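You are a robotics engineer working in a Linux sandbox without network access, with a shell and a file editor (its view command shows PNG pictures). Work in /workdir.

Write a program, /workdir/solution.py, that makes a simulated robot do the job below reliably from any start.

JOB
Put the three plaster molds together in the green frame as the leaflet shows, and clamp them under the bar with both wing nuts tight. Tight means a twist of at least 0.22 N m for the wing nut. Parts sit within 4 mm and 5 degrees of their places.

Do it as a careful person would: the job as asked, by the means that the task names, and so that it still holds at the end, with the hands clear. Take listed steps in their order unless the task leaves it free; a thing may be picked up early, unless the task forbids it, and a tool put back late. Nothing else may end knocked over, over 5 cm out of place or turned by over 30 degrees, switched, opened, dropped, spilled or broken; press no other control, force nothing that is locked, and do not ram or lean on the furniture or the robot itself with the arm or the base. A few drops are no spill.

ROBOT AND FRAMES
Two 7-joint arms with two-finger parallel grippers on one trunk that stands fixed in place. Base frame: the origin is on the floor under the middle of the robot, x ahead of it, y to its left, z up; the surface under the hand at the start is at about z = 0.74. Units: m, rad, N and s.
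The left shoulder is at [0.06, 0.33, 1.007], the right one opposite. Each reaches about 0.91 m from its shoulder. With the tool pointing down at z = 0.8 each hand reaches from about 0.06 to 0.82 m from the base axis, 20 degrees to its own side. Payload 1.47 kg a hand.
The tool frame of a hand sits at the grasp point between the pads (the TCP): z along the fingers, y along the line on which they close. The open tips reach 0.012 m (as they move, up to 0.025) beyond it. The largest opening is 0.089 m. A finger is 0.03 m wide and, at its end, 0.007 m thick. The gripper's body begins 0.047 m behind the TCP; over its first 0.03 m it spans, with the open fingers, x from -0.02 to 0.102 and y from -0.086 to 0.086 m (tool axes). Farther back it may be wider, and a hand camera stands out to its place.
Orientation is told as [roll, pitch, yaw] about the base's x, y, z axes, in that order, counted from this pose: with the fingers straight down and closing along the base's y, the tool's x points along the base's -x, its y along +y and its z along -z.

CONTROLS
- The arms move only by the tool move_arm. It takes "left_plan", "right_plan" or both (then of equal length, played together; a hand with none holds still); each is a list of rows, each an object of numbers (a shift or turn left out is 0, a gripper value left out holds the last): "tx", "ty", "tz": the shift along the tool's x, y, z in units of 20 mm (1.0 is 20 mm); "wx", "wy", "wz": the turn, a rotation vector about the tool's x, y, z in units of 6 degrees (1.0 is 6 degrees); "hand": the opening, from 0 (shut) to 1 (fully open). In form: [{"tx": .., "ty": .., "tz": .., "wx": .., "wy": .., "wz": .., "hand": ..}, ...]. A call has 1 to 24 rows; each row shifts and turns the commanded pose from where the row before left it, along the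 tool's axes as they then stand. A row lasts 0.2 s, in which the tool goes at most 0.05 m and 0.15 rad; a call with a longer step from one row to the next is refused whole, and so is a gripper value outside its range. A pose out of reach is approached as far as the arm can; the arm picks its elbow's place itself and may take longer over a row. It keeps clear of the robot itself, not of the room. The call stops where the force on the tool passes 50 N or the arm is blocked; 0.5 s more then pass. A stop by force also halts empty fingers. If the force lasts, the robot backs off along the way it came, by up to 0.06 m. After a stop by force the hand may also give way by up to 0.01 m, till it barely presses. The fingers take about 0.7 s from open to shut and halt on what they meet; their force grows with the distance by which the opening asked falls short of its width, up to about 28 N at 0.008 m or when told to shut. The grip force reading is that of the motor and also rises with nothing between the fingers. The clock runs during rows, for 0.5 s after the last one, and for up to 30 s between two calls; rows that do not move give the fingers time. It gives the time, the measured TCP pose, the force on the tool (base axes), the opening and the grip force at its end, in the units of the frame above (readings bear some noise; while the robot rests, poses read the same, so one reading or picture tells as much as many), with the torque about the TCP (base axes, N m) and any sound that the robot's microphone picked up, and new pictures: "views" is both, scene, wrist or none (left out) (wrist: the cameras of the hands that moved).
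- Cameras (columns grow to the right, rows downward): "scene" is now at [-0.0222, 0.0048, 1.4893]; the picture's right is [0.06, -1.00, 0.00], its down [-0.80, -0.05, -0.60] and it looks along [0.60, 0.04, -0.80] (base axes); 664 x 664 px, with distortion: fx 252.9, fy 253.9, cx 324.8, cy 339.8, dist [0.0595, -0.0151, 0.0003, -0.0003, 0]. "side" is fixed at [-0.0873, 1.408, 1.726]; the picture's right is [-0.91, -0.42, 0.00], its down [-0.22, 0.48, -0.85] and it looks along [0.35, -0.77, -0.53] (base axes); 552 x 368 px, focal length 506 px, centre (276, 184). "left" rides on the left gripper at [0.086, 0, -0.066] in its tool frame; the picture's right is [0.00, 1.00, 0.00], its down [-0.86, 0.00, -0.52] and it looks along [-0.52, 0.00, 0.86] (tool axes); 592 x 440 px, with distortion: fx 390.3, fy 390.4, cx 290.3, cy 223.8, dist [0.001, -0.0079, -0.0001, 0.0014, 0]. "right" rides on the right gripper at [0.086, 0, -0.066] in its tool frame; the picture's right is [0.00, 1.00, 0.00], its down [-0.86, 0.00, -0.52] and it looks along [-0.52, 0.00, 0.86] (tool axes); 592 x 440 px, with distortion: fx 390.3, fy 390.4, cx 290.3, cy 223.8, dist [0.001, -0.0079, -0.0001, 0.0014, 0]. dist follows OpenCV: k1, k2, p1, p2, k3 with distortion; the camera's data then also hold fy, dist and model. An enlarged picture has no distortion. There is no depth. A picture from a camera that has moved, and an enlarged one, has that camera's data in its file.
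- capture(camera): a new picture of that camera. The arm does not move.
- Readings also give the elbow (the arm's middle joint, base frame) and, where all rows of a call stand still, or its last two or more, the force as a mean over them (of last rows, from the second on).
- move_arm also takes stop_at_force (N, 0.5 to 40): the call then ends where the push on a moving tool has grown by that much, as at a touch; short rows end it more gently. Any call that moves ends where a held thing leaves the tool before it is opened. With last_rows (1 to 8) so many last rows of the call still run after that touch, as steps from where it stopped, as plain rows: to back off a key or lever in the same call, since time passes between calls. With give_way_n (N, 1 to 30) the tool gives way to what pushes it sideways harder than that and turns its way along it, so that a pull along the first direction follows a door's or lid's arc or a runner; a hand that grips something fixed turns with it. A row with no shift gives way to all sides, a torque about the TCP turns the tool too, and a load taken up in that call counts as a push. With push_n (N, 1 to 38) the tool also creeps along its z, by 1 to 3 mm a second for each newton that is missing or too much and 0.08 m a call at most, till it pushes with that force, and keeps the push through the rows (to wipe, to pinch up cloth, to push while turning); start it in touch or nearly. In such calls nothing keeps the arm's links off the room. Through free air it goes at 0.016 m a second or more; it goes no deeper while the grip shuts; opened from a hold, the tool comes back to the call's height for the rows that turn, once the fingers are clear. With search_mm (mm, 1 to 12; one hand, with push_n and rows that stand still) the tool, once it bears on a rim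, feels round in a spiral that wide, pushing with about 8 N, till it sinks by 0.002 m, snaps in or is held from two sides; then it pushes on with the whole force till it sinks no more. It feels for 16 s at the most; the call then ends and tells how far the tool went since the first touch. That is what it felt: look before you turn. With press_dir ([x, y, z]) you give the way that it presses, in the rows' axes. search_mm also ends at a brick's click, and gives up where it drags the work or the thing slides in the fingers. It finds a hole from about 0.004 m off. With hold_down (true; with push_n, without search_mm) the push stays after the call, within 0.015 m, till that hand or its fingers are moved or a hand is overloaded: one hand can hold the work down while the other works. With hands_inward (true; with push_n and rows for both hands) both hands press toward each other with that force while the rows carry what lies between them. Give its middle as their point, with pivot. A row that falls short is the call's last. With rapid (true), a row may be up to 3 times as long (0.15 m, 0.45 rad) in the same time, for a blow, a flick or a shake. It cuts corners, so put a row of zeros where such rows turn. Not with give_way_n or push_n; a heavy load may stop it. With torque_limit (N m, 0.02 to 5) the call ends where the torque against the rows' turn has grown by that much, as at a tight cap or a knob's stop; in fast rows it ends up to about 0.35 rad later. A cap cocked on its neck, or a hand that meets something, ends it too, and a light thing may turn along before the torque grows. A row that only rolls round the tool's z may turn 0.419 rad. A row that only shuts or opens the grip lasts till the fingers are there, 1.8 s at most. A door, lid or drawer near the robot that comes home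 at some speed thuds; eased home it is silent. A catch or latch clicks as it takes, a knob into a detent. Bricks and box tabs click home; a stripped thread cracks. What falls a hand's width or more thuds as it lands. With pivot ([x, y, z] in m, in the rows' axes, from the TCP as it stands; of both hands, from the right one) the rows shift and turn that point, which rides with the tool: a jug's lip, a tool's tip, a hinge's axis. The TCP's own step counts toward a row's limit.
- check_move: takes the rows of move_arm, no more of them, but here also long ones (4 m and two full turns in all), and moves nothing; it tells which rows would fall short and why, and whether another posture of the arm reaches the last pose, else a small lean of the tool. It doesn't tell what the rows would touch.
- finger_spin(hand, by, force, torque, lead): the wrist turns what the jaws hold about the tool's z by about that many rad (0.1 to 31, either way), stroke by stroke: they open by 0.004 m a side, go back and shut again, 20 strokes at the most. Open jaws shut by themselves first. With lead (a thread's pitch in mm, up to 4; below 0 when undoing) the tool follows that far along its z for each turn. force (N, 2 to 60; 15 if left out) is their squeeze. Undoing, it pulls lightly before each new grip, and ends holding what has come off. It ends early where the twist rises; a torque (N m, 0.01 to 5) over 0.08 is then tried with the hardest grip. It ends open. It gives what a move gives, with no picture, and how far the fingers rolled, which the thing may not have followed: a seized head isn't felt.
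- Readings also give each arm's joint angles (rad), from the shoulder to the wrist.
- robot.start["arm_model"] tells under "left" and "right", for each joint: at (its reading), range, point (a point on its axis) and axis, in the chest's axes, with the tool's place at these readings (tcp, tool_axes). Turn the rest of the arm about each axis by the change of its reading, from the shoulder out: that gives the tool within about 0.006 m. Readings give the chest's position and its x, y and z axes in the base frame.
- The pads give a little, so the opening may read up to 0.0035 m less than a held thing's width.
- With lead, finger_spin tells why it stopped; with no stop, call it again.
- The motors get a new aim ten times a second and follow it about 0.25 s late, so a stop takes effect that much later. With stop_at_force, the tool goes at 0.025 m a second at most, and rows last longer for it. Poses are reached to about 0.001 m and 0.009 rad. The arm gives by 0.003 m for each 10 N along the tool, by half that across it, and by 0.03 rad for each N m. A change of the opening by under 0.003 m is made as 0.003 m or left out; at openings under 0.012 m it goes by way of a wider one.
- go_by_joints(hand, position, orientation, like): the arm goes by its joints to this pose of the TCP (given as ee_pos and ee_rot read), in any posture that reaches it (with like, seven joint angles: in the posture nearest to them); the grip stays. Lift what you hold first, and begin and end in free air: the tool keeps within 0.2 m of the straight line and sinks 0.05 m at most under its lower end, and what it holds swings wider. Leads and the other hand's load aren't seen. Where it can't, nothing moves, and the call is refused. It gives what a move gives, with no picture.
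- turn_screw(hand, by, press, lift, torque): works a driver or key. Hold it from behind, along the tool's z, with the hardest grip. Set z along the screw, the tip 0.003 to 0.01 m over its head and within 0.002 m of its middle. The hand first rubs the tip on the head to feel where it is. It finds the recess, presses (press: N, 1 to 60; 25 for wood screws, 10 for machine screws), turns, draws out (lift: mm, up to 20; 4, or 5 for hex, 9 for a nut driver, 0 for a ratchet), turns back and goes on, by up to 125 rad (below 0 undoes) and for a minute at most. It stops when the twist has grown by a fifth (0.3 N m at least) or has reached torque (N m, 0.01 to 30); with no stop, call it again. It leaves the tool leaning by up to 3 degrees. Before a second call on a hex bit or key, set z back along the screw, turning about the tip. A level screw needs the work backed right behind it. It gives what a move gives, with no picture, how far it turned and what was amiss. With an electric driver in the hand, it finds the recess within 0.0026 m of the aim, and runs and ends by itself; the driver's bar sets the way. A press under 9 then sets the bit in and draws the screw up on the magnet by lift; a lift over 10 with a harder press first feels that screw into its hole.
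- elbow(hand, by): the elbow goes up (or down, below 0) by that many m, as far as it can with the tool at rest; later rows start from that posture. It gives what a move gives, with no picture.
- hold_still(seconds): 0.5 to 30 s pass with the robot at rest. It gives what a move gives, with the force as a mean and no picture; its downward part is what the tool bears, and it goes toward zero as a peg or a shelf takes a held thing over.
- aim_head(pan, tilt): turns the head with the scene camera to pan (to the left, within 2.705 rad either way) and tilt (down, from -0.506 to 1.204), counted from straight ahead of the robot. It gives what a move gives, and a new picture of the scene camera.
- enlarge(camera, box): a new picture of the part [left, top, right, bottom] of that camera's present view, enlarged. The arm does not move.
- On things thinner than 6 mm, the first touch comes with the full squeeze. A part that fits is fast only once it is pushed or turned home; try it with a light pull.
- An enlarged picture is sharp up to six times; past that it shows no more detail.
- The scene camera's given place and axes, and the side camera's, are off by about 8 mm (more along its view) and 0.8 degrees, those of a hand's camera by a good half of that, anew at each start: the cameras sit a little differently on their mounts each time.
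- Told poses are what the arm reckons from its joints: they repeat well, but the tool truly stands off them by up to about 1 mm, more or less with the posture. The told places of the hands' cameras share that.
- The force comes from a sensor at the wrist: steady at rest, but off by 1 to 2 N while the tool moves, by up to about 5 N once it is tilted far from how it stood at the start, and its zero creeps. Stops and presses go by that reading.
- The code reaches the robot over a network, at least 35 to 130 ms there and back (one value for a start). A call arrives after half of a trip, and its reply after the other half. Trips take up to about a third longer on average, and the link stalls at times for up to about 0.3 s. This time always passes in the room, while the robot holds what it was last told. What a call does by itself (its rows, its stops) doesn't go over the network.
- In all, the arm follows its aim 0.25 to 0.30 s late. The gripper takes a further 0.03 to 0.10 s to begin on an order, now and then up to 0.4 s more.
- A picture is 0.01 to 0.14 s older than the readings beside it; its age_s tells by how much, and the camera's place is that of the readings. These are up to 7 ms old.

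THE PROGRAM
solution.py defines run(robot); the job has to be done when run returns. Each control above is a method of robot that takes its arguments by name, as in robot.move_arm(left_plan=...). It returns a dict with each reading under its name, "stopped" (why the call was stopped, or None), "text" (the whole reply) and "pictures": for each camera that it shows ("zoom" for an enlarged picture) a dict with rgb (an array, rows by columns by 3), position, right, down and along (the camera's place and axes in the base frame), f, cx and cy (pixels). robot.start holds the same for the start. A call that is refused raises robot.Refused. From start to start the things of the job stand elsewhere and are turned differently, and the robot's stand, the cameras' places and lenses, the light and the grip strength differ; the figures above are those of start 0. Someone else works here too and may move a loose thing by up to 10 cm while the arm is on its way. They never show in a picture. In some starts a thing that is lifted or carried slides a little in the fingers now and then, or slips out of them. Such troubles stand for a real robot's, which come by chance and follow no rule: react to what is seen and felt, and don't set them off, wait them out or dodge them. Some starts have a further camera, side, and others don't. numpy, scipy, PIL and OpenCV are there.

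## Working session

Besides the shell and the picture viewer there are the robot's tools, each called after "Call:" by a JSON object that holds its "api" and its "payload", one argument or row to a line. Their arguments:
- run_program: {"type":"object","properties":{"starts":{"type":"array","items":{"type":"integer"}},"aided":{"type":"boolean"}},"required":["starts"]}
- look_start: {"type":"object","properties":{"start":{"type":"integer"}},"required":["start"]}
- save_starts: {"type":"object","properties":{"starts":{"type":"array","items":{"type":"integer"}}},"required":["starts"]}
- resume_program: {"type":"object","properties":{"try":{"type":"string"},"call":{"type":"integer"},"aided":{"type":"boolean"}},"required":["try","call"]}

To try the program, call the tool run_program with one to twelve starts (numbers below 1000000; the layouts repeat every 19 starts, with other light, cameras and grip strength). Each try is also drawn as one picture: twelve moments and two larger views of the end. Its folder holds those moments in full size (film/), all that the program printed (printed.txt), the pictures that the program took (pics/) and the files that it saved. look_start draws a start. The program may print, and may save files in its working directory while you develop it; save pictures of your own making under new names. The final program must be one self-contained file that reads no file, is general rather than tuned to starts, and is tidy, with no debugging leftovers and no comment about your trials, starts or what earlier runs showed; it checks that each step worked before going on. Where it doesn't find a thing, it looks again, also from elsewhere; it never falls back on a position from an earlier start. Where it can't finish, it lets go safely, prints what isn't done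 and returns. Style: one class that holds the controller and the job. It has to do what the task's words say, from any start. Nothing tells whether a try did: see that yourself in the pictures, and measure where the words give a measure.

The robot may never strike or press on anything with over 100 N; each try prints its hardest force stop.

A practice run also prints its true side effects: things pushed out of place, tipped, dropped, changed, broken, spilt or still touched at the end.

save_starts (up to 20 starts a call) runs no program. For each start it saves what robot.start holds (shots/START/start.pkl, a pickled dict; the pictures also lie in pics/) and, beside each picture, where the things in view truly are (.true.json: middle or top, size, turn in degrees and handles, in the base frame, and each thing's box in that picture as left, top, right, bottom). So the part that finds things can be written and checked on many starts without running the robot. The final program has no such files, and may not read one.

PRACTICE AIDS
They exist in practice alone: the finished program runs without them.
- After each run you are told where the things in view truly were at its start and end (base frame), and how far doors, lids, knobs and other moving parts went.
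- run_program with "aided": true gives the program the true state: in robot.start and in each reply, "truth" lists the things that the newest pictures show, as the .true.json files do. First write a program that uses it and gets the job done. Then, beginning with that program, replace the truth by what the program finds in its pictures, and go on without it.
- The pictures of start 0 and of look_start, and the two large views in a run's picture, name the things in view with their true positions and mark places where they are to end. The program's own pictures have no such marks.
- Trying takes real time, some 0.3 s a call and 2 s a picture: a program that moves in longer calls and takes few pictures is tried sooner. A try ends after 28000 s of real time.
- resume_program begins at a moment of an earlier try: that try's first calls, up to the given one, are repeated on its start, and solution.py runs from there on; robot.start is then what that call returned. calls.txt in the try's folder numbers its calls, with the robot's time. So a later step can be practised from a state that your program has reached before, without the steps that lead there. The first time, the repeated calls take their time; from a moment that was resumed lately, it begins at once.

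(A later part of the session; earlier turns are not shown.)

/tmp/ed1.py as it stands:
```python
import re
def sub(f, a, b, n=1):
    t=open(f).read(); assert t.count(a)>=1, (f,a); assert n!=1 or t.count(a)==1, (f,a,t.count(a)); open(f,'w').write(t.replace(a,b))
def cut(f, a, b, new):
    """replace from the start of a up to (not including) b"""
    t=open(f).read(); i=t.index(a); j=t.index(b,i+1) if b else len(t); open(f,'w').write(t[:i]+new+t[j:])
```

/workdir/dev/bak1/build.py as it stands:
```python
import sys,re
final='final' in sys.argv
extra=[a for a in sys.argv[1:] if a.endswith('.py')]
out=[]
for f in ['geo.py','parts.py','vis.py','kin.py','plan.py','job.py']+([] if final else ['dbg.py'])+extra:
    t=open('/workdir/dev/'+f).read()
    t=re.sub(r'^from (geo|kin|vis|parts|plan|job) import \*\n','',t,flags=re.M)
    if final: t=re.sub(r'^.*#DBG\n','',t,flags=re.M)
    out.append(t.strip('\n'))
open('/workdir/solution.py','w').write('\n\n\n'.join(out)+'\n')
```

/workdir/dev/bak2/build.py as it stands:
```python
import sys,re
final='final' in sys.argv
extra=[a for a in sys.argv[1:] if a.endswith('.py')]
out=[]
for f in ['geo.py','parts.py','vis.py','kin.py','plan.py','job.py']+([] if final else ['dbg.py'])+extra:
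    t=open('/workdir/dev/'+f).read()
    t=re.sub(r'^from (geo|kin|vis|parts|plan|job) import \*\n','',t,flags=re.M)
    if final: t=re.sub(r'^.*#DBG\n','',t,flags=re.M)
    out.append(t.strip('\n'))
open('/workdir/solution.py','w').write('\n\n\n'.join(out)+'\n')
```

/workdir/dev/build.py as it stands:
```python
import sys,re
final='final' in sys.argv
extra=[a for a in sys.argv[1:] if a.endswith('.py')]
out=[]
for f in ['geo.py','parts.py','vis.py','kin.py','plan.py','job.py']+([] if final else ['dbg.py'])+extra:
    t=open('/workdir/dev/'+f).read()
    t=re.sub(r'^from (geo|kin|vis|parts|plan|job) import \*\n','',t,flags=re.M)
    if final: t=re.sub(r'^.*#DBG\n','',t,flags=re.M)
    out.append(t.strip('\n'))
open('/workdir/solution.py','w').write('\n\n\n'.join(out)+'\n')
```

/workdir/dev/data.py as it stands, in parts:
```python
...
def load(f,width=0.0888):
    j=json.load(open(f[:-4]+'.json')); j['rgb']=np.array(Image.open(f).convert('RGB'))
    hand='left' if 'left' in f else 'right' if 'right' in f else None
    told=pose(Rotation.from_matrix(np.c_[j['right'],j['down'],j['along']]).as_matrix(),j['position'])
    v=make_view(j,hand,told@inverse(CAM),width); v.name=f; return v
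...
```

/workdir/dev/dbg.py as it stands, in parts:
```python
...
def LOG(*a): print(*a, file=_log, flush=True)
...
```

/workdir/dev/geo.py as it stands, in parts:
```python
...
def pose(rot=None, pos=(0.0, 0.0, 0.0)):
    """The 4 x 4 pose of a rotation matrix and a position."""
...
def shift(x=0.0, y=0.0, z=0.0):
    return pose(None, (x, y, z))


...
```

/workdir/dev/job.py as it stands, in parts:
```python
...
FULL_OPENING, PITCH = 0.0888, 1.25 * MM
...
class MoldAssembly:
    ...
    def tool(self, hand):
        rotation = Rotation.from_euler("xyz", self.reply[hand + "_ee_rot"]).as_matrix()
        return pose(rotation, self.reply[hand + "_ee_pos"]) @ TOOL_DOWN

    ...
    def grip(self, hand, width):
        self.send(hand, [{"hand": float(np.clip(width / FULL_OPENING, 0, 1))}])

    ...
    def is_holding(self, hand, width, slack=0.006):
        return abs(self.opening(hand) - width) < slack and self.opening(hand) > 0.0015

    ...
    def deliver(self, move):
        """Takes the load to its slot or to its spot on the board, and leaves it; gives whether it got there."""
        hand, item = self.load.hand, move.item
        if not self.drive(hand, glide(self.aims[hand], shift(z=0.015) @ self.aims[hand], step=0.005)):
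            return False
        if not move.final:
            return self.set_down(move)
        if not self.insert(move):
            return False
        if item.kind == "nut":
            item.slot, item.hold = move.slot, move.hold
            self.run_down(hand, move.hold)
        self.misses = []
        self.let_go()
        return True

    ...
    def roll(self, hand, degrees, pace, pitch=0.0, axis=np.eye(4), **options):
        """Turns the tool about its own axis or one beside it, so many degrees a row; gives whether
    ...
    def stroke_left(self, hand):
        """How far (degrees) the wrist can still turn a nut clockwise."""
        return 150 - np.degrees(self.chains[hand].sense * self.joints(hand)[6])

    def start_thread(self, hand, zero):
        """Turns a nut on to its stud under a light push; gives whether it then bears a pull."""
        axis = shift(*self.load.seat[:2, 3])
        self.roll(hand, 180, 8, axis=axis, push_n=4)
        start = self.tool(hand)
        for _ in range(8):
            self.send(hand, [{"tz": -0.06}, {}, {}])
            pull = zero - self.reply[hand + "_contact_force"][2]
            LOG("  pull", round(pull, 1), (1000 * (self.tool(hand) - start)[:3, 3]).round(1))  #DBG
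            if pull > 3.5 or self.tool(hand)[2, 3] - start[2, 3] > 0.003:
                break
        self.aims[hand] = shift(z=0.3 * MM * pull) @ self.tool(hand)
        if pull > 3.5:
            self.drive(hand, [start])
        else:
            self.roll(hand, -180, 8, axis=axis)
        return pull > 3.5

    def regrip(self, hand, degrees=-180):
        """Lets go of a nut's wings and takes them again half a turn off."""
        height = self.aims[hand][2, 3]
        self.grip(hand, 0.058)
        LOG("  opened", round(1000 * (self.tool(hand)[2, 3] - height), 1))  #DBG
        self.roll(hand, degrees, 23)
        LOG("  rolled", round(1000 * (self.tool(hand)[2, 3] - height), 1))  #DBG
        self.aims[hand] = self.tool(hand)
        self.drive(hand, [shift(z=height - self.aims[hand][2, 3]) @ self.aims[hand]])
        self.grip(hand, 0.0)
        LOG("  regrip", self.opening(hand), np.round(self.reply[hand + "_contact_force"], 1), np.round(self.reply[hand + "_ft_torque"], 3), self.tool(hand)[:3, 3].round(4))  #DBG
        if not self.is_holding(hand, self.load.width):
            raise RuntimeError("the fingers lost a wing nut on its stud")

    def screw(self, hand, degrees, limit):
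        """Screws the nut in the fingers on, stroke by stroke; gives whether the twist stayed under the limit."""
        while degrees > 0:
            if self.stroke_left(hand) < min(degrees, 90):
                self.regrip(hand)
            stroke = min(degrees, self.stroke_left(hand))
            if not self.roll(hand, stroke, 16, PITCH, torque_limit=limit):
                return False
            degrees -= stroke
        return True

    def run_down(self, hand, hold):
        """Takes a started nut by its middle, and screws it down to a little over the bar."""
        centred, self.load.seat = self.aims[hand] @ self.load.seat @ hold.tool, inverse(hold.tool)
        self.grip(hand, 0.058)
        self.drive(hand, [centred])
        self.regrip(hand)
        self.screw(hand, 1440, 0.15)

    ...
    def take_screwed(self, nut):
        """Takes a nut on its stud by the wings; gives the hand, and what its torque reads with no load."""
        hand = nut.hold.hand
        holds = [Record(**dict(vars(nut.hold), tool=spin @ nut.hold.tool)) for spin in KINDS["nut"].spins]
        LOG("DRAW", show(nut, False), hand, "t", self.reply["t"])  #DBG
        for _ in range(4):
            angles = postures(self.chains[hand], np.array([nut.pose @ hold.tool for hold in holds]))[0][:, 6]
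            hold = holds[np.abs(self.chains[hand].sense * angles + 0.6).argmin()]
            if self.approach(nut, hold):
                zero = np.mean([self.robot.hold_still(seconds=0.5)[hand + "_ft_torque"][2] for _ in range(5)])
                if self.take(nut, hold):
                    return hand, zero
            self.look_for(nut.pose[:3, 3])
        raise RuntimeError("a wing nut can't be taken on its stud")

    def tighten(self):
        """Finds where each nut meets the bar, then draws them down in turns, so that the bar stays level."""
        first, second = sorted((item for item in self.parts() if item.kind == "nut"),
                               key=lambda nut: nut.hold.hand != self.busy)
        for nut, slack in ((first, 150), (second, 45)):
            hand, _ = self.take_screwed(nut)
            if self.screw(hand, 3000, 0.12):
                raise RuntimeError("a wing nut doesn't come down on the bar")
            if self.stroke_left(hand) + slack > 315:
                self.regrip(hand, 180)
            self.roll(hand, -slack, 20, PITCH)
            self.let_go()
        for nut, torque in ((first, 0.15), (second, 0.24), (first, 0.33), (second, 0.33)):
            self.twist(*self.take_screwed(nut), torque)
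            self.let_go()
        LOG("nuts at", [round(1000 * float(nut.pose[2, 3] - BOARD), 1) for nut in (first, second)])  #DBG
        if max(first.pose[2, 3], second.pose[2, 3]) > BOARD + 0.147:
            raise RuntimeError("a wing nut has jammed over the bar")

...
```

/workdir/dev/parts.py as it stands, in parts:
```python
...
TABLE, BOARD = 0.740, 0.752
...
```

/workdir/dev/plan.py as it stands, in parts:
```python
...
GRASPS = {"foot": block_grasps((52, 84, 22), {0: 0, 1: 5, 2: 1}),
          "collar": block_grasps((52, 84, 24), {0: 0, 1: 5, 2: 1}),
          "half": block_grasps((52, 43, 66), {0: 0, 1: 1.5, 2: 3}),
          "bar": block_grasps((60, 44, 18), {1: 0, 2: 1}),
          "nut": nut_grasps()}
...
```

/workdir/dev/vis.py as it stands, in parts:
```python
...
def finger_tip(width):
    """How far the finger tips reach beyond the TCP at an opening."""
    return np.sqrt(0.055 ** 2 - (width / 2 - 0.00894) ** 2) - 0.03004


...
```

```bash
cd /workdir/dev; sed -n 348,375p ../runs/030_start72/log.txt | grep -v "saved\|frame 0\|depths\|STATE" | cut -c1-170; grep -n "^def hung_straight" -A14 plan.py vis.py
```

```text
MOVE nut [502.6, -230.7, 764.0] yaw -88.2 tilt 0.0 right final 0.4 w 0.0033  lean 0 0 to [ 0.461 -0.099  0.902] t 887.5
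  glance  nut [503.1, -230.0, 764.0] yaw -87.7 tilt 0.0 e0.86 c0.72 l0.23 moved [ 0.5  0.7 -0.  -0.  -0.   0.5] dz 0.7
  width 0.004 0.0033 [-0.2 -0.5  0.2]
  glance held nut [461.8, -97.3, 913.8] yaw 119.6 tilt 0.3 e0.86 c0.30 l0.07 moved [ 0.3  2.   0.  -0.4 -0.2 -0.1] dz -1.4
  poised [ 0.   0.  -0.5 -0.1 -0.1 -0. ]
  stop stopped in row 10 (right hand): force [-0.3  0.2  0.2] [-0.03 -0.09 -0.02]
  height [ 0.  -0.1  0.2 -0.  -0.2 -0. ]
  pull -2.1 [0.1 0.  0. ]
  pull -0.5 [0.1 0.  0. ]
  pull 1.3 [0.1 0.  0. ]
  pull 4.9 [0.1 0.  0.1]
  off 4.1 0.64
  opened 0.2
  rolled 0.2
  regrip 0.004 [-3.  -0.5  1.6] [-0.06 -0.01 -0.05] [ 0.4604 -0.0993  0.9314]
  opened -0.2
  rolled -0.7
  regrip 0.004 [-0.6  0.2  0.4] [-0.03 -0.07 -0.01] [ 0.4612 -0.0983  0.9301]
  opened -0.6
  rolled -0.7
  regrip 0.004 [-1.3  0.5  0.6] [ 0.01 -0.01 -0.04] [ 0.4611 -0.099   0.9301]
  opened 0.1
  rolled -0.8
  regrip 0.004 [-1.2  0.   0.6] [ 0.04 -0.09 -0.02] [ 0.4612 -0.0984  0.9298]
plan.py:149:def hung_straight(seat, grasp):
plan.py-150-    """A nut's seat in the fingers, with its base where it is but turned as the grasp would have it."""
plan.py-151-    base = KINDS["nut"].body.low * UP
plan.py-152-    return shift(*moved(seat, base) - moved(inverse(grasp), base)) @ inverse(grasp)
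plan.py-153-
plan.py-154-
plan.py-155-def bearing(item):
plan.py-156-    """The pose that a thing's grasps go by: a nut that has rolled on to one wing is taken as if level."""
plan.py-157-    roll = (np.degrees(np.arctan2(*item.pose[2, :2])) + 90) % 180 - 90
plan.py-158-    rolled = item.kind == "nut" and abs(item.pose[2, 2]) < 0.5 and abs(roll) < 16
plan.py-159-    return item.pose @ turn("z", -roll) if rolled else item.pose
plan.py-160-
plan.py-161-
plan.py-162-def bite(points, slack=0.0):
plan.py-163-    """Where the pads meet a thing, whose points are given from the middle of the finger tips; None if they miss."""
```

```bash
cd /workdir/dev; cat plan.py
```

```text
from geo import *
from parts import *
from vis import *
from kin import *
# ---------------------------------------------------------------- room to move

ORIGIN, CELLS = np.array([0.0, -0.8, TABLE]), (1100, 1600)
GAP = 3 * MM


def skin(low, high, step):
    """Points on the faces of the frustum between two rects."""
    counts = (np.ptp(np.r_[low, high], axis=0) / step).astype(int) + 2
    grid = np.stack(np.meshgrid(*[np.linspace(0, 1, n) for n in counts]), -1).reshape(-1, 3)
    grid = grid[(grid % 1 == 0).any(1)]
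    first, last = (loop[0] + grid * (loop[2] - loop[0]) for loop in (low, high))
    return first + grid[:, 2:] * (last - first)


@lru_cache(maxsize=None)
def hand_skin(width, gap=GAP):
    """Points on a hand, in the tool's frame, whose fingers move between a width and a gap beyond it."""
    inner, outer, tip = width / 2 / MM, (width / 2 + gap) / MM, finger_tip(width) / MM
    pad = ((12.5, 7, 0), (15, 7, 3), (15, 7, 40))
    link = ((9, 7, 7), (9, 12.5, 10), (10, 12.5, 47), (10, 31, 64), (10, 41, 84), (10, 41, 100))
    patches = []
    for side in (-1, 1):
        for profile, step in ((pad, 4.5), (link, 8)):
            cuts = [rect(-x, x, side * inner, side * (outer + y), tip - back) for x, y, back in profile]
            patches += [skin(a, b, step) for a, b in zip(cuts, cuts[1:])]
    for low, high, step in ((rect(-25, 25, -53, 53, -47), rect(-35, 35, -53, 53, -150), 11),
                            (rect(30, 110, -27, 27, -46), rect(30, 114, -27, 27, -102), 11),
                            (rect(-59, -30, -19, 19, -88), rect(-59, -30, -19, 19, -132), 11),
                            (plate(90, 90, -150), plate(100, 100, -300), 22)):
        patches.append(skin(low, high, step))
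    return (np.vstack(patches) * MM).astype(np.float32)


def relief(scene):
    """The heights of the things' tops (mm over the table) on a grid of 1 mm."""
    top = np.zeros(CELLS, np.uint8)
    for item in scene:
        for solid in item.body.solids:
            corners = (moved(item.pose, solid) - ORIGIN) / MM
            low = corners.min(0)[:2].astype(int).clip(0, CELLS)
            high = (corners.max(0)[:2].astype(int) + 2).clip(0, CELLS)
            patch = top[low[0]:high[0], low[1]:high[1]]
            x, y = np.ogrid[low[0]:high[0], low[1]:high[1]]
            roof = np.full(patch.shape, min(corners[:, 2].max(), 254))
            for a, b, c, d in np.unique(ConvexHull(corners).equations.round(4), axis=0):
                if c > -0.2:
                    roof = np.minimum(roof, (0.5 * np.hypot(a, b) - a * x - b * y - d) / max(c, 1e-3))
            outline = cv2.convexHull(np.rint(corners[:, 1::-1] - low[::-1]).astype(np.int32))
            if patch.size:
                inside = cv2.fillConvexPoly(np.zeros_like(patch), outline, 1)
                np.maximum(patch, inside * np.rint(roof.clip(0)).astype(np.uint8), out=patch)
    return top


def make_site(scene, misses=()):
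    """The relief of a scene, bare and widened by several margins, and the tool poses that failed in it."""
    top = relief(scene)
    tight, easy = (cv2.dilate(top, cv2.getStructuringElement(cv2.MORPH_ELLIPSE, (n, n))) for n in (5, 13))
    wide, far = (cv2.dilate(top, np.ones((n, n), np.uint8)) for n in (37, 111))
    return Record(top=top, tight=tight, easy=easy, wide=wide, far=far, misses=misses)


def depth_in(top, points):
    """How far the deepest of each set of points (axes before points) lies under a relief."""
    x, y = (((points[..., k, :] - ORIGIN[k]) / MM + 0.5).astype(np.int32).clip(0, CELLS[k] - 1) for k in (0, 1))
    return (top[x, y] * np.float32(MM) - points[..., 2, :]).max(-1) + TABLE


def lies_by_a_step(site, item):
    """Whether the ground under a thing, or right beside it, is uneven."""
    under = moved(item.pose, 1.15 * item.body.points) * (1, 1, 0)
    return np.ptp(depth_in(site.top, under[..., None])) > 2 * MM


def carried(poses, points):
    poses = np.asarray(poses, np.float32)
    return poses[..., :3, :3] @ points.T.astype(np.float32) + poses[..., :3, 3:]


def backed_off(tools, distance):
    """Tool poses moved as nearly upwards as they can be along their pads."""
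    across, out = tools[..., :3, 1], tools.copy()
    out[..., :3, 3] += distance * unit(UP - across * across[..., 2:])
    return out


def arched(top, margin, poses, points):
    """The poses, raised to a smooth arch that keeps the points a margin over a relief."""
    z = poses[:, 2, 3] + (depth_in(top, carried(poses, points)) + margin).clip(0)
    z = np.maximum(z, np.minimum(np.maximum(np.r_[z[1:], 0], np.r_[0, z[:-1]]), z + 0.03))
    for _ in range(len(z) ** 2):
        z[1:-1] = np.maximum(z[1:-1], (z[:-2] + z[2:]) / 2)
    return np.array([shift(z=height - place[2, 3]) @ place for height, place in zip(z, poses)])


def passage(top, margin, chain, joints, start, goal, points):
    """The poses that lead the hand's points from start to goal, a margin over a relief."""
    level = np.array(route(chain, joints, start, goal, min(0.03, 5 * margin)))
    for _ in range(3):
        level[:, :2, 3] = within_reach(chain, arched(top, margin, level, points))[:, :2, 3]
    arch = arched(top, margin, level, points)
    marks = [start, arch[0], *arch, arch[-1], goal]
    return [step for a, b in zip(marks, marks[1:]) for step in glide(a, b, swing=0.145)]


# ---------------------------------------------------------------- grasps

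def grasp_pose(axis, side, angle, anchor, across, past, width):
    """The tool's pose in a thing's frame. It closes along an axis, comes at an angle about it, and has
    its tips so far (mm) across and past an anchor."""
    closing = side * np.eye(3)[axis]
    ahead = Rotation.from_rotvec(np.radians(angle) * np.eye(3)[axis]).apply(-np.eye(3)[1 if axis == 2 else 2])
    tips = pose(np.c_[np.cross(closing, ahead), closing, ahead], np.multiply(anchor, MM))
    return tips @ shift(across * MM, 0, past * MM - finger_tip(width))


def block_grasps(size, axes):
    """Grasps of a block (mm) along the axes, given with their costs; small or lopsided holds cost more."""
    grasps, half = [], np.array(size) / 2
    pad = np.stack(np.meshgrid(np.arange(-14, 15, 2), 0, np.arange(-39, 0, 2)), -1).reshape(-1, 3)
    for (axis, extra), side, angle, across, past in product(axes.items(), (1, -1), range(0, 360, 15),
                                                             (0, 10, -10, 20, -20), (4, 0, -5, -11, -18)):
        width = size[axis] * MM
        tool = grasp_pose(axis, side, angle, (0, 0, 0), across, past, width)
        touch = moved(tool, pad * MM + finger_tip(width) * UP) / MM
        touch = touch[(np.abs(touch) < half).all(1)]
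        if len(touch) > 45 and half @ np.abs(tool[:3, 2]) + past < 44:
            weak = 2.5 * max(0, 1 - len(touch) / 110) + (np.linalg.norm(touch.mean(0)) / 25) ** 2
            grasps.append(Record(tool=tool, width=width, cost=extra + weak, final=True, rough=False))
    return grasps


def nut_grasps():
    """A nut is screwed on by the faces of its wings, and turned over by their tips."""
    grasps = [Record(tool=grasp_pose(1, side, 0, (0, 0, 0), 0, -2.5, 0.0033), width=0.0033, cost=0.0, final=True,
                     rough=False) for side in (1, -1)]
    bites = [*product((0, 5, -5, 9, -9), (5, 8)), (9, 3.5), (-9, 3.5)]
    for side, angle, (across, past) in product((1, -1), range(0, 360, 5), bites):
        grasps.append(Record(tool=grasp_pose(0, side, angle, (0, 0, 2.4), across, past, 0.046), width=0.046,
                             cost=(across / 12) ** 2 + (8 - past) / 5, final=False, rough=False))
    return grasps


def hung_straight(seat, grasp):
    """A nut's seat in the fingers, with its base where it is but turned as the grasp would have it."""
    base = KINDS["nut"].body.low * UP
    return shift(*moved(seat, base) - moved(inverse(grasp), base)) @ inverse(grasp)


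def bearing(item):
    """The pose that a thing's grasps go by: a nut that has rolled on to one wing is taken as if level."""
    roll = (np.degrees(np.arctan2(*item.pose[2, :2])) + 90) % 180 - 90
    rolled = item.kind == "nut" and abs(item.pose[2, 2]) < 0.5 and abs(roll) < 16
    return item.pose @ turn("z", -roll) if rolled else item.pose


def bite(points, slack=0.0):
    """Where the pads meet a thing, whose points are given from the middle of the finger tips; None if they miss."""
    points = points[(np.abs(points[:, 0]) < 0.012 + slack) & (points[:, 2] < slack - MM)]
    return points[[points[:, 1].argmin(), points[:, 1].argmax()]] if len(points) > 20 else None


def plumb_pinches(site, nut):
    """Plumb pinches of a nut, as deep as there is room for, as (tool pose, width, cost). They cost more
    where the pads don't meet it face to face, meet a slope with their edges, or hold only its top."""
    facets = [solid[facet] for solid in nut.body.solids for facet in ConvexHull(solid).simplices]
    points = moved(nut.pose, along_lines(facets, MM)[0])
    for yaw, across in product(range(0, 360, 15), np.arange(-16, 17, 4) * MM):
        tips = shift(*nut.pose[:2, 3], lowest(nut.body, nut.pose) + MM) @ turn("z", yaw) @ TOOL_DOWN @ shift(across)
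        for _ in range(3):
            ends = bite(moved(inverse(tips), points))
            if ends is None:
                break
            width = round(ends[1, 1] - ends[0, 1], 3)
            tool = tips @ shift(0, ends[:, 1].mean(), -finger_tip(width))
            depth = depth_in(site.tight, carried(tool, hand_skin(width)))
            if depth > -0.9 * MM:
                tips = shift(z=depth + MM) @ tips
                continue
            skew = np.linalg.norm((ends[1] - ends[0])[::2]) / max(width, MM)
            slope = np.abs(bite(moved(inverse(tips), points), 0.004) - ends)[:, 1].max() / 0.004
            shallow = max(0.0, (tips[2, 3] - nut.pose[2, 3]) / 0.002 + 1)
            if width > 0.008 and skew < 0.8 and slope < 1.6:
                yield tool, width, 4 + 10 * skew + 3 * slope + 2 * shallow
            break


def pinches(site, nut):
    """Grasps for a nut that lies askew, as at the board's edge: shallow ones by its wings' tips, and plumb ones."""
    grasps = [(nut.pose @ grasp_pose(0, side, angle, (0, 0, 2.4), across, 2, 0.046), 0.046, 3.5 + (across / 12) ** 2)
              for side, angle, across in product((1, -1), range(0, 360, 10), (0, 6, -6, 10, -10))]
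    return [Record(tool=inverse(bearing(nut)) @ tool, width=width, cost=cost, final=False, rough=True)
            for tool, width, cost in grasps + list(plumb_pinches(site, nut))]


GRASPS = {"foot": block_grasps((52, 84, 22), {0: 0, 1: 5, 2: 1}),
          "collar": block_grasps((52, 84, 24), {0: 0, 1: 5, 2: 1}),
          "half": block_grasps((52, 43, 66), {0: 0, 1: 1.5, 2: 3}),
          "bar": block_grasps((60, 44, 18), {1: 0, 2: 1}),
          "nut": nut_grasps()}


# ---------------------------------------------------------------- planning

EASY = 7.0


def lean_of(tools):
    return np.degrees(np.arccos(-tools[..., 2, 2].clip(-1, 1)))


def lean_cost(tools):
    return np.where((lean_of(tools) < 68) & (np.abs(tools[..., 2, 1]) < 0.6), lean_of(tools) / 30, np.inf)


def crowding(site, tools, width):
    """The cost of the hand's coming near to things at the tool poses; infinite where it would touch."""
    points = carried(tools, hand_skin(width))
    depth = depth_in(site.tight, points)
    near = np.maximum(depth_in(site.easy, points), depth)
    askew = (depth < 0) & (np.abs(tools[:, 2, 1]) > 0.05)
    for distance in (0.02, 0.045):
        later = depth_in(site.tight, carried(backed_off(tools[askew], distance), hand_skin(width)))
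        depth[askew] = np.maximum(depth[askew], later)
    return np.where(depth < -0.7 * MM, 1.5 * np.clip(near / (5 * MM) + 0.7, 0, 1), np.inf)


def straining(site, chain, tools):
    """The cost of an arm's reaching the tool poses and rising from them; infinite where it can't."""
    both = np.r_[tools, shift(z=0.07) @ tools @ shift(z=-0.02)]
    joints, room = postures(chain, both)
    _, points, jacobians = forward(chain, joints)
    forearm = points[:, 4, :, None] + jacobians[:, 3:, 4, None] * np.array([0.0, 0.08, 0.16])
    tool_out, wrist_out = np.sign(chain.points[0, 1]) * np.array([both[:, 1, 3], points[:, 4, 1]])
    own_side = np.minimum(tool_out, wrist_out) > -0.22
    off_trunk = points[:, 4, 0] > np.interp(wrist_out, (-0.1, 0.05, 0.2, 0.3), (0.23, 0.16, 0.14, 0.1))
    room = np.where(own_side & off_trunk & (depth_in(site.far, forearm) < -0.07), room, -1).reshape(2, -1).min(0)
    return np.where(room > 0, 2 * (1 - room / 0.4).clip(0), np.inf)


def effort(site, chains, tools, holds):
    """The costs of the holds (grasps by a hand) at their tool poses."""
    cost = lean_cost(tools)
    for missed in site.misses:
        gaps = np.linalg.norm(tools[:, :3] - missed[:3], axis=1)
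        cost += 1.5 * (gaps < (0.3, 0.3, 0.3, 0.03)).all(1)
    for width in {hold.width for hold in holds}:
        some = np.isfinite(cost) & (np.array([hold.width for hold in holds]) == width)
        cost[some] += crowding(site, tools[some], width)
    for hand, chain in chains.items():
        some = np.isfinite(cost) & np.array([hold.hand == hand for hold in holds], bool)
        if some.any():
            cost[some] += straining(site, chain, tools[some])
    return cost


def holds_at(site, chains, place, holds):
    """The holds that work on a thing at a place, with the effort added to their costs, best first."""
    costs = effort(site, chains, place @ np.array([hold.tool for hold in holds]), holds) if holds else []
    found = [Record(**dict(vars(hold), cost=hold.cost + cost, origin=hold))
             for hold, cost in zip(holds, costs) if cost < np.inf]
    return sorted(found, key=lambda hold: hold.cost)


def by_either_hand(grasps):
    return [Record(hand=hand, **vars(grasp)) for grasp in grasps for hand in SIDE]


def best_move(site, chains, holds, targets, extras, limit=np.inf):
    """The cheapest hold and target, with a cost under the limit; None if there is none."""
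    if not holds:
        return None
    tools = (np.array(targets)[:, None] @ np.array([hold.tool for hold in holds])).reshape(-1, 4, 4)
    known = np.add.outer(extras, [hold.cost for hold in holds]).ravel()
    least, best = known + lean_cost(tools), None
    for some in np.array_split(np.argsort(least), len(least) // 120 + 1)[:50]:
        if least[some[0]] >= limit:
            break
        costs = known[some] + effort(site, chains, tools[some], [holds[k % len(holds)] for k in some])
        if costs.min() < limit:
            limit, (target, hold) = costs.min(), divmod(some[costs.argmin()], len(holds))
            best = Record(cost=limit, hold=holds[hold], target=targets[target], final=False)
    return best


def free_spots(site, item):
    """Places on the bare board with room for a thing, and their costs: roomy and near ones cost less."""
    bare = cv2.distanceTransform((site.top == round((BOARD - TABLE) / MM)).astype(np.uint8), cv2.DIST_L2, 3)
    x, y = np.mgrid[0:CELLS[0]:5, 0:CELLS[1]:5].reshape(2, -1)
    room = bare[x, y] * MM - min(np.linalg.norm(item.body.high[:2]), 0.045)
    places, spots = np.c_[x, y][room > 0] * MM + ORIGIN[:2], []
    cost = 2 * (1 - room[room > 0] / 0.04).clip(0) + np.linalg.norm(places - item.pose[:2, 3], axis=1)
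    while len(spots) < 30 and cost.size and cost.min() < np.inf:
        spots.append((places[cost.argmin()], cost.min()))
        cost[np.linalg.norm(places - spots[-1][0], axis=1) < 0.06] = np.inf
    return spots


def few_of(holds, count, degrees):
    """The best holds that differ in hand, or by so much in direction."""
    kept = []
    for hold in sorted(holds, key=lambda hold: hold.cost):
        if all(hold.hand != other.hand or apart(hold.tool, other.tool)[1] > degrees for other in kept):
            kept.append(hold)
        if len(kept) == count:
            break
    return kept


BARE = make_site([])


def on_bare_table(item, rest, holds):
    return holds_at(BARE, {}, set_on(item.body, rest, 0.5, 0.0, TABLE), holds)


def lay_down(site, chains, spots, item, holds, rest, slants, onward, limit):
    """The best move to a spot where a thing, let go at one of the slants, comes to a rest from which
    one of the onward holds (None: no matter) can take it. Its by() plans it anew for another hold."""
    places = np.array([set_on(item.body, turn("z", yaw) @ rest, *spot, BOARD)
                       for spot, _ in spots for yaw in range(0, 360, 20)]).reshape(-1, 4, 4)
    costs = np.repeat([cost for _, cost in spots], 18)
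    costs[depth_in(site.easy, carried(places, item.body.points)) > MM] = np.inf
    if onward is not None:
        some = costs < limit
        costs[some] += np.min([hold.cost + effort(site, chains, places[some] @ hold.tool, [hold] * some.sum())
                               for hold in onward], axis=0)
    best, some = None, costs < limit
    for slant in slants if some.any() else ():
        usable = [hold.origin for hold in few_of(on_bare_table(item, rest @ turn("x", slant), holds), 20, 3)]
        targets = [set_on(item.body, pose(place[:3, :3]) @ turn("x", slant), *place[:2, 3], BOARD)
                   for place in places[some]]
        move = best_move(site, chains, usable, targets, costs[some] + (slant / 22) ** 2, limit)
        if move:
            best, limit = move, move.cost
            best.rest = set_on(item.body, pose(move.target[:3, :3]) @ turn("x", -slant), *move.target[:2, 3], BOARD)
            best.by = lambda hold: lay_down(site, chains, spots, item, [hold], rest, slants, onward, np.inf)
    return best


def ways_to_lie(kind):
    """The rests that a kind is laid down on, from upright to upside down, each with its slants."""
    if kind == "nut":
        return [[(np.eye(4), (0, 18, -18, 24, -24, 29, -29, 34, -34))], [(turn("x", a), (0,)) for a in (97.5, -97.5)]]
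    rests = ([(0, 0)], [(90, 0), (-90, 0), (0, 90), (0, -90)], [(180, 0)])
    return [[(turn("xy", rest), (0,)) for rest in tier] for tier in rests]


def move_to_goal(site, chains, item, holds, goals):
    """The best move by one of the holds straight to one of the goals that nothing lies on."""
    ways = np.array([2 * apart(item.pose, goal)[0] for goal in goals])
    ways[depth_in(site.top, carried(goals, 0.7 * item.body.corners)) > 0.005] = np.inf
    best = best_move(site, chains, [hold for hold in holds if hold.final], goals, ways)
    if best:
        best.final = True
    return best


def move_on(site, chains, spots, item, holds, goals):
    """The best move by one of the holds: to a goal, or else to a spot from where the thing can get there."""
    best = move_to_goal(site, chains, item, holds, goals)
    if not holds or (best and best.cost < EASY):
        return best
    final = by_either_hand(grasp for grasp in GRASPS[item.kind] if grasp.final)
    onward = [hold for goal in goals for hold in holds_at(site, chains, goal, final)]
    for tier in ways_to_lie(item.kind):
        for rest, slants in tier:
            usable = few_of(on_bare_table(item, rest, onward), 6, 12)
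            if usable:
                best = lay_down(site, chains, spots, item, holds, rest, slants, usable,
                                best.cost - 1 if best else np.inf) or best
        if best:
            break
        onward = [Record(**dict(vars(hold), cost=hold.cost + (slant / 22) ** 2))
                  for rest, slants in tier for slant in slants
                  for hold in on_bare_table(item, rest @ turn("x", slant), by_either_hand(GRASPS[item.kind]))]
    return best


def move_aside(site, chains, spots, item, holds):
    """The best move that takes a thing to one of the spots, lying much as it does."""
    upwards = item.pose[2, :3]
    rests = [rest for tier in ways_to_lie(item.kind) for rest, _ in tier if rest[2, :3] @ upwards > 0.8]
    moves = [lay_down(site, chains, spots, item, holds, rest, (0,), None, np.inf)
             for rest in rests + [pose(item.pose[:3, :3])] * (item.kind == "nut")]
    return min(filter(None, moves), key=lambda move: move.cost, default=None)
```

```bash
cd /workdir/dev; cat > /tmp/n1.py <<'EOF'
import glob,re
for f in sorted(glob.glob('/workdir/runs/02[89]*/log.txt')+glob.glob('/workdir/runs/030*/log.txt')):
    L=open(f).read().split('\n')
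    out=[]
    for i,l in enumerate(L):
        if l.startswith('  pull') and not L[i+1].startswith('  pull'):
            k=i
            while L[k].startswith('  pull'): k-=1
            h=L[k][9:60] if 'height' in L[k] else ''
            off=L[i+1][6:] if L[i+1].startswith('  off') else '-'
            zs=[]
            for m in L[i+1:i+45]:
                if m.startswith('  regrip'): zs.append(float(m.split()[-1].strip(']')) if m.split()[-1]!=']' else float(m.split()[-2]))
                if m.startswith('  glance'): g=m.split(']')[0].split()[-1]; break
            if zs: out.append('npull %d off %s z0 %.1f z1 %.1f n%d g %s'%(i-k,off,zs[0]*1000,zs[-1]*1000,len(zs),g))
    print(f.split('/')[-2], ' | '.join(out), [l for l in L if l.startswith('nuts at')])
EOF
./py /tmp/n1.py; ./py -c "
from plan import *
print(finger_tip(0.0033), GRASPS['nut'][0].tool)"
```

```text
028_start38 npull 6 off 3.2 0.07 z0 930.8 z1 926.2 n8 g 898.8 | npull 4 off 2.7 0.06 z0 928.8 z1 924.7 n8 g 897.3 ['nuts at [142.4, 143.6]']
028_start39 npull 3 off 2.7 0.69 z0 927.7 z1 923.0 n8 g 895.5 | npull 5 off 2.8 0.2 z0 928.5 z1 924.1 n8 g 896.6 ['nuts at [143.1, 141.0]']
028_start40 npull 4 off - z0 929.3 z1 925.1 n8 g 897.7 | npull 3 off 2.8 0.7 z0 929.4 z1 924.4 n8 g 896.8 ['nuts at [142.5, 142.0]']
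028_start45 npull 3 off 3.2 0.62 z0 929.2 z1 923.1 n8 g 895.7 | npull 3 off - z0 928.2 z1 924.5 n8 g 897.1 ['nuts at [141.9, 140.8]']
028_start49 npull 4 off - z0 928.5 z1 924.4 n8 g 897.0 | npull 3 off 2.9 0.44 z0 929.0 z1 925.3 n8 g 897.8 ['nuts at [143.2, 143.3]']
028_start67 npull 5 off 4.2 0.42 z0 931.4 z1 928.0 n8 g 900.5 []
029_start50 npull 3 off 2.6 0.47 z0 929.7 z1 925.6 n8 g 898.3 | npull 3 off 4.0 0.83 z0 930.2 z1 925.9 n8 g 898.4 ['nuts at [144.0, 143.4]']
029_start51 npull 4 off 3.6 0.14 z0 930.1 z1 924.8 n8 g 897.7 | npull 3 off - z0 928.7 z1 923.0 n8 g 895.6 ['nuts at [140.9, 143.4]']
029_start52 npull 4 off 3.1 0.09 z0 930.3 z1 926.5 n8 g 899.0 | npull 4 off 2.1 0.26 z0 929.5 z1 924.3 n8 g 896.8 ['nuts at [142.4, 144.8]']
029_start53 npull 4 off 2.7 0.43 z0 929.6 z1 924.6 n8 g 897.2 | npull 4 off 3.4 0.67 z0 930.4 z1 925.7 n8 g 898.5 ['nuts at [144.6, 143.1]']
029_start54 npull 3 off - z0 929.0 z1 924.4 n8 g 897.0 | npull 4 off - z0 928.7 z1 923.2 n8 g 895.7 ['nuts at [141.7, 141.8]']
029_start55 npull 4 off - z0 929.3 z1 923.7 n8 g 896.4 | npull 4 off 2.5 0.52 z0 928.9 z1 923.8 n8 g 896.4 ['nuts at [142.3, 142.3]']
029_start56 npull 4 off 4.1 0.13 z0 930.7 z1 925.2 n8 g 897.8 | npull 4 off 2.7 0.09 z0 928.7 z1 923.8 n8 g 896.4 ['nuts at [141.3, 143.7]']
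029_start86 npull 4 off - z0 928.0 z1 923.5 n8 g 896.0 | npull 4 off 2.7 0.13 z0 929.7 z1 923.9 n8 g 896.6 ['nuts at [141.0, 142.4]']
030_start69 npull 4 off 2.0 0.11 z0 928.8 z1 924.4 n8 g 896.9 | npull 4 off 3.0 0.15 z0 930.8 z1 925.6 n8 g 898.2 ['nuts at [144.5, 142.5]']
030_start70 npull 4 off 2.7 0.16 z0 928.6 z1 923.4 n8 g 895.9 | npull 4 off - z0 928.8 z1 923.0 n8 g 895.6 ['nuts at [140.4, 140.5]']
030_start72 npull 4 off 4.1 0.64 z0 931.4 z1 927.4 n8 g 900.0 | npull 4 off 3.3 0.16 z0 930.3 z1 926.4 n8 g 899.0 ['nuts at [144.4, 147.5]']
030_start74 npull 4 off 2.0 0.08 z0 929.7 z1 923.9 n8 g 896.7 | npull 5 off 2.4 0.1 z0 929.1 z1 923.8 n8 g 896.3 ['nuts at [141.9, 142.7]']
0.024474731036665674 [[-1.          0.          0.          0.        ]
 [ 0.          1.          0.          0.        ]
 [ 0.          0.         -1.          0.02697473]
 [ 0.          0.          0.          1.        ]]
```

```bash
cd /workdir/dev; cat > /tmp/e.py <<'EOF'
exec(open('/tmp/ed1.py').read())
sub('job.py', '''            item.slot, item.hold = move.slot, move.hold
            self.run_down(hand, move.hold)
''', '''            item.slot, item.hold, item.level = move.slot, move.hold, BOARD + move.slot[2, 3] - PITCH / 2
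            self.run_down(hand, move.hold)
''')
sub('job.py', '''    def start_thread(self, hand, zero):
''', '''    def wind(self, hand, degrees, pace, **options):
        """Turns a nut along its thread and keeps count of its level; gives whether nothing stopped it."""
        before = self.stroke_left(hand)
        free = self.roll(hand, degrees, pace, PITCH, **options)
        self.load.item.level -= PITCH * (before - self.stroke_left(hand)) / 360
        return free

    def start_thread(self, hand, zero):
''')
sub('job.py', '''        height = self.aims[hand][2, 3]
        self.grip(hand, 0.058)
        LOG("  opened", round(1000 * (self.tool(hand)[2, 3] - height), 1))  #DBG
        self.roll(hand, degrees, 23)
        LOG("  rolled", round(1000 * (self.tool(hand)[2, 3] - height), 1))  #DBG
''', '''        height = self.load.item.level + self.load.item.hold.tool[2, 3]
        self.grip(hand, 0.058)
        self.roll(hand, degrees, 23)
''')
sub('job.py', '''self.tool(hand)[:3, 3].round(4))  #DBG
        if not self.is_holding(hand, self.load.width):
            raise''', '''self.tool(hand)[:3, 3].round(4), round(height, 4))  #DBG
        if not self.is_holding(hand, self.load.width):
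            raise''')
sub('job.py', '''            if not self.roll(hand, stroke, 16, PITCH, torque_limit=limit):''', '''            if not self.wind(hand, stroke, 16, torque_limit=limit):''')
sub('job.py', '''            self.roll(hand, -slack, 20, PITCH)''', '''            self.wind(hand, -slack, 20)''')
sub('job.py', '''        hand = nut.hold.hand
        holds =''', '''        hand, nut.pose = nut.hold.hand, shift(z=nut.level - nut.pose[2, 3]) @ nut.pose
        holds =''')
sub('job.py', '''[round(1000 * float(nut.pose[2, 3] - BOARD), 1) for nut in (first, second)]''', '''[round(1000 * float(nut.level - BOARD), 1) for nut in (first, second)]''')
sub('job.py', '''        if max(first.pose[2, 3], second.pose[2, 3]) > BOARD + 0.147:''', '''        if max(first.level, second.level) > BOARD + 0.146:''')
EOF
./py /tmp/e.py; python build.py; grep -n "MOVE nut.*final" ../runs/030_start72/log.txt | cut -c1-200; grep -n "" ../runs/030_start72/calls.txt | awk '/ 88[0-9]\.[0-9]/' | head; for r in 74 70 69 72; do awk '/MOVE bar/{f=1} /MOVE nut/{f=0} f' ../runs/030_start$r/log.txt | grep "height\|misfit\|MOVE" | cut -c1-150; done
```

```text
348:MOVE nut [502.6, -230.7, 764.0] yaw -88.2 tilt 0.0 right final 0.4 w 0.0033  lean 0 0 to [ 0.461 -0.099  0.902] t 887.5
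422:MOVE nut [426.8, -183.7, 764.0] yaw 88.9 tilt 0.0 left final 0.8 w 0.0033  lean 0 0 to [0.462 0.202 0.902] t 1114.3
371:371 882.3 s move_arm
372:372 883.4 s move_arm
373:373 885.2 s move_arm
374:374 887.5 s move_arm
375:375 887.6 s capture
MOVE bar [389.2, -1.0, 761.0] yaw -89.9 tilt 0.0 left final 0.8 w 0.044  lean 0 0 to [ 0.51  -0.002  0.874] t 573.7
  height [ 0.3 -0.3 -0.4 -0.2 -0.1 -0.1]
  misfit [0.4 0.  0.2]
MOVE bar [388.7, -49.9, 761.0] yaw -89.9 tilt 0.0 left final 0.8 w 0.044  lean 0 0 to [ 0.51  -0.051  0.874] t 588.9
  height [ 0.3 -0.3 -0.5  0.  -0.1 -0.2]
  misfit [0.7 0.  0.2]
MOVE bar [339.8, -50.2, 761.0] yaw -90.1 tilt 0.0 left final 0.8 w 0.044  lean 0 0 to [ 0.461 -0.05   0.874] t 782.7
  height [-0.2  0.  -0.4  0.  -0.1  0. ]
  misfit [0.6 0.  0.1]
MOVE bar [341.2, 50.0, 761.0] yaw -90.1 tilt 0.0 right final 0.8 w 0.044  lean 0 0 to [0.462 0.051 0.874] t 640.0
  height [ 0.2  0.  -0.4  0.2  0.2 -0.3]
  misfit [0.7 0.  0.2]
```

```bash
cd /workdir/dev; cat vis.py | sed -n 1,207p
```

```text
from geo import *
from parts import *
# ---------------------------------------------------------------- pictures

GAMMA = 2.2
SWELL = 0.5 * MM  # bright parts seem a little large, and so a little high
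MAP = np.stack(np.meshgrid(np.arange(0.12, 0.95, 0.003), np.arange(-0.75, 0.75, 0.003), 0.0), -1)[:, :, 0]


def finger_tip(width):
    """How far the finger tips reach beyond the TCP at an opening."""
    return np.sqrt(0.055 ** 2 - (width / 2 - 0.00894) ** 2) - 0.03004


def fingers_shape(width):
    """The fingers in the tool's frame, a little larger than life."""
    inner, tip = width / 2 / MM - 1, finger_tip(width) / MM + 1.5
    solids = [block(-16.5, 16.5, s * inner, s * (inner + 10), tip - 43, tip) for s in (-1, 1)]
    solids += [np.r_[rect(-11, 11, s * inner, s * (inner + 15), tip - 10),
                     rect(-11, 11, s * inner, s * (inner + 22), tip - 60)] for s in (-1, 1)]
    return shape(solids, [])


def tints_of(image):
    """Maps (0 to 255) of the things' colours, judged against the wood of board and table."""
    light = np.log(image + 4)
    red, yellow, lit = light[..., 0] - light[..., 1], light[..., 1] - light[..., 2], light[..., 1]
    wood = (red > 0.05) & (red < 0.4) & (yellow > 0.12) & (lit > 3.7)
    usual = [np.median(m[wood]) for m in (red, yellow, lit)] if wood.mean() > 0.05 else (0.22, 0.26, 4.6)
    red, yellow, lit = red - usual[0], yellow - usual[1], lit - usual[2]
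    cool = np.clip((-0.06 - yellow) / 0.08, 0, 1) * (lit > -0.6)
    pink = np.clip((red - 0.45 * yellow - 0.04) / 0.06, 0, 1)
    white = np.clip((-0.02 - yellow) / 0.04, 0, 1) * np.clip((lit - 0.1) / 0.2, 0, 1)
    maps = {"green": (red < -0.27) & (yellow > -0.35), "pink": cool * pink,
            "pale": np.maximum(cool, white) * (1 - pink) * (red > -0.3),
            "yellow": (yellow > 0.1) & (lit > 0.1) & (red < 0.25), "orange": (red > 0.3) & (yellow > 0.1)}
    return {name: (255 * m).astype(np.uint8) for name, m in maps.items()}


def make_view(picture, hand=None, tool=None, width=0.0):
    """A picture without distortion, with its camera's told pose."""
    rgb, f = picture["rgb"], picture["f"]
    lens = np.array([[f, 0, picture["cx"]], [0, f, picture["cy"]], [0, 0, 1]])
    if picture.get("dist") is not None:
        true = lens * [[1, 1, 1], [1, picture["fy"] / f, 1], [1, 1, 1]]
        rgb = cv2.undistort(np.ascontiguousarray(rgb), true, np.array(picture["dist"]), None, lens)
    axes = Rotation.from_matrix(np.c_[picture["right"], picture["down"], picture["along"]])
    told = pose(axes.as_matrix(), picture["position"])
    fingers = [Record(body=fingers_shape(width), pose=tool)] if hand else []
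    image = cv2.GaussianBlur(rgb.astype(np.float32) ** GAMMA, (0, 0), 0.8) ** (1 / GAMMA)
    return Record(image=image, tints=tints_of(image), f=f, centre=lens[:2, 2] - 0.5, hand=hand,
                  size=np.array(rgb.shape[1::-1]), told=told, pose=told, fingers=fingers)


def reduced(view, by):
    """The view with so many times fewer pixels each way."""
    image = cv2.resize(view.image, None, fx=1 / by, fy=1 / by, interpolation=cv2.INTER_AREA)
    return Record(**dict(vars(view), image=image, f=view.f / by, centre=(view.centre + 0.5) / by - 0.5,
                         size=view.size // by))


def project(view, points):
    """Pixels of points (base frame), and whether they are within the picture."""
    local = (points - view.pose[:3, 3]) @ view.pose[:3, :3]
    pixels = view.f * local[..., :2] / np.maximum(local[..., 2:], 0.01) + view.centre
    within = (pixels > 4) & (pixels < view.size - 5)
    return pixels, (local[..., 2] > 0.01) & within[..., 0] & within[..., 1]


def in_sight(view, points, blockers):
    """Which points are in the picture and hidden neither by the fingers nor by the blockers."""
    seen, eye = project(view, points)[1], view.pose[:3, 3]
    blockers = view.fingers + [item for item in blockers if item.kind != "board"]
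    middles = np.array([item.pose[:3, 3] - eye for item in blockers]).reshape(-1, 3)
    misses = (middles ** 2).sum(1)[:, None] - (middles @ unit(points - eye).T) ** 2
    for item, miss in zip(blockers, misses):
        near = seen & (miss < item.body.radius ** 2)
        if near.any():
            back = inverse(item.pose)
            seen[near] = ~hidden(item.body, moved(back, points[near]), moved(back, eye))
    return seen


def edges_in(view, item, scene):
    """A thing's visible edge points: in the base frame, as pixels, and their normals in the picture."""
    points, tangents = seen_edges(item.body, moved(inverse(item.pose), view.pose[:3, 3]))
    points, tangents = moved(item.pose, points), tangents @ item.pose[:3, :3].T
    keep = in_sight(view, points, but(scene, item))
    keep &= np.abs((tangents * unit(points - view.pose[:3, 3])).sum(1)) < 0.93
    points, tangents = points[keep], tangents[keep]
    pixels = project(view, points)[0]
    run = unit(project(view, points + 0.1 * MM * tangents)[0] - pixels)
    return points, pixels, np.c_[-run[:, 1], run[:, 0]]


def sample(image, pixels):
    pixels = pixels.astype(np.float32)
    return cv2.remap(image, pixels[..., 0], pixels[..., 1], cv2.INTER_LINEAR, borderMode=cv2.BORDER_REPLICATE)


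def edge_offsets(view, pixels, normals, reach):
    """For each point, how far along its normal the picture's likeliest edge lies, and its trust (0 to 1).
    With a long reach, the points first vote on a shift that they share."""
    steps = np.arange(-reach - 2, reach + 3)
    line = pixels[:, None] + steps[:, None] * normals[:, None]
    run = normals[:, None, ::-1] * (1, -1)
    profile = sum(sample(view.image, line + k * run) for k in (-1.5, 0, 1.5)) / 3
    contrast = np.linalg.norm(profile[:, 3:-1] - profile[:, 1:-3], axis=2) / 2
    light = profile ** GAMMA
    slope = np.linalg.norm(light[:, 2:] - light[:, :-2], axis=2)
    before, here, after = slope[:, :-2], slope[:, 1:-1], slope[:, 2:]
    offset = steps[2:-2] + 0.5 * (before - after) / np.minimum(before - 2 * here + after, -1e-6)
    trust = np.where((here > before) & (here >= after) & (contrast > 2.0), np.minimum(contrast / 8, 1), 0.0)
    each, shared = np.arange(len(pixels)), 0.0
    if reach > 7:
        shifts = np.array([(u, v) for u in steps for v in steps if np.hypot(u, v) < reach])
        votes = cv2.GaussianBlur(trust * np.sqrt(contrast), (7, 1), 1.3)
        tally = votes[each, np.rint(shifts @ normals.T).astype(int) + reach].sum(1)
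        shared = normals @ shifts[tally.argmax(), :, None]
    trust = trust / (1 + (3.5 * (offset - shared) / min(reach, 7)) ** 2)
    best = each, trust.argmax(1)
    return np.where(trust[best] > 0, offset[best], 0.0), trust[best]


# ---------------------------------------------------------------- fitting

def stiffness(sigmas, axes=np.eye(3)):
    """The weight of a guess whose errors along and about the axes are given in mm and degrees."""
    both = np.kron(np.eye(2), axes)
    return both @ np.diag((np.array(sigmas) * np.repeat([MM, np.pi / 180], 3)) ** -2) @ both.T


FLAT = stiffness([20, 20, 1, 0.1, 0.1, 5])
SLIDING = stiffness([30, 30, 0.01, 0.001, 0.001, 5])
RESTING = stiffness([4, 4, 2, 3, 3, 4])
LEVEL = stiffness([4, 4, 2, 0.001, 0.001, 5])


def adjust(views, loose, scene, reaches, sway=0.0, mounts=None):
    """Moves the loose things, given as (thing, stiffness), until their edges lie on those of the
    pictures. Each camera may sway by about so many mm; given mounts are calibrated too."""
    guesses, sways = [item.pose for item, _ in loose], [np.eye(4)] * len(views)
    hands, bases = list(mounts or ()), [view.pose for view in views]
    size = 6 * (len(loose) + len(views) + len(hands))
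    for reach in reaches:
        normal, pull = np.zeros((size, size)), np.zeros(size)
        for v, view in enumerate(views):
            cameras = [len(loose) + v] + ([len(loose) + len(views) + hands.index(view.hand)] if hands else [])
            for k, (item, _) in enumerate(loose):
                edges = [edges_in(view, part, scene) for part in [item] + item.riders]
                points, pixels, normals = (np.vstack(column) for column in zip(*edges))
                if len(points) < 12:
                    continue
                offset, trust = edge_offsets(view, pixels, normals, reach)
                weight = 0.3 * trust ** 2
                local = moved(inverse(view.pose), points)
                push = view.f / local[:, 2:] * np.c_[normals, -(normals * local[:, :2]).sum(1) / local[:, 2]]
                camera, push = -np.c_[push, np.cross(local, push)], push @ view.pose[:3, :3].T
                jacobian = np.c_[push, np.cross(points - item.pose[:3, 3], push), np.tile(camera, len(cameras))]
                at = np.add.outer(6 * np.array([k] + cameras), np.arange(6)).ravel()
                normal[np.ix_(at, at)] += jacobian.T @ (jacobian * weight[:, None])
                pull[at] += jacobian.T @ (weight * offset)
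        priors = [(offset_of(item.pose, guess), stiff) for (item, stiff), guess in zip(loose, guesses)]
        priors += [(to_twist(s), stiffness(np.repeat([sway, sway / 8], 3) + 1e-4)) for s in sways]
        priors += [(to_twist(mounts[hand]), stiffness(np.repeat([7, 0.6], 3))) for hand in hands]
        for k, (offset, stiff) in enumerate(priors):
            normal[6 * k:6 * k + 6, 6 * k:6 * k + 6] += stiff
            pull[6 * k:6 * k + 6] -= stiff @ offset
        steps = iter(np.linalg.solve(normal, pull).reshape(-1, 6))
        for item, _ in loose:
            set_pose(item, nudged(item.pose, next(steps)))
        sways = [s @ from_twist(next(steps)) for s in sways]
        for hand in hands:
            mounts[hand] = mounts[hand] @ from_twist(next(steps))
        for view, base, s in zip(views, bases, sways):
            view.pose = (view.told @ mounts[view.hand] if hands else base) @ s


def rate(views, item, scene):
    """How well the pictures bear a thing out: the shares of its edges and of its colour that
    they show, and the length of edge (m) that is in sight."""
    hits, colours, tint = [np.zeros(0)], [np.zeros(0)], KINDS[item.kind].tint
    for view in views:
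        points, pixels, normals = edges_in(view, item, scene)
        if len(points) >= 12:
            slack = max(0.8, 0.6 * MM * view.f / np.linalg.norm(item.pose[:3, 3] - view.pose[:3, 3]))
            offset, trust = edge_offsets(view, pixels, normals, min(7, int(3 * slack) + 2))
            hits.append(np.minimum(3 * trust, 1) * np.exp(-0.5 * (offset / slack) ** 2))
            inward = pixels + 3 * unit(pixels.mean(0) - pixels)
            colours.append(sample(view.tints[tint], inward[None])[0] / 255 if tint else np.ones(1))
    hits, colours = np.concatenate(hits), np.concatenate(colours)
    return Record(edges=hits.sum() / (len(hits) + 1), colour=colours.sum() / (len(colours) + 1),
                  length=len(hits) * item.body.step)


def merit(item):
    return (item.rating.edges - 0.3) * item.rating.length


def refined(views, kind, place, scene, stiff=stiffness([10, 10, 6, 8, 8, 8]), reaches=(9, 7, 6, 4, 3, 3)):
    """A thing fitted to the pictures from a rough pose, with its rating."""
    item = thing(kind, place)
    adjust(views, [(item, stiff)], scene, reaches)
    item.rating = rate(views, item, scene)
    return item
```

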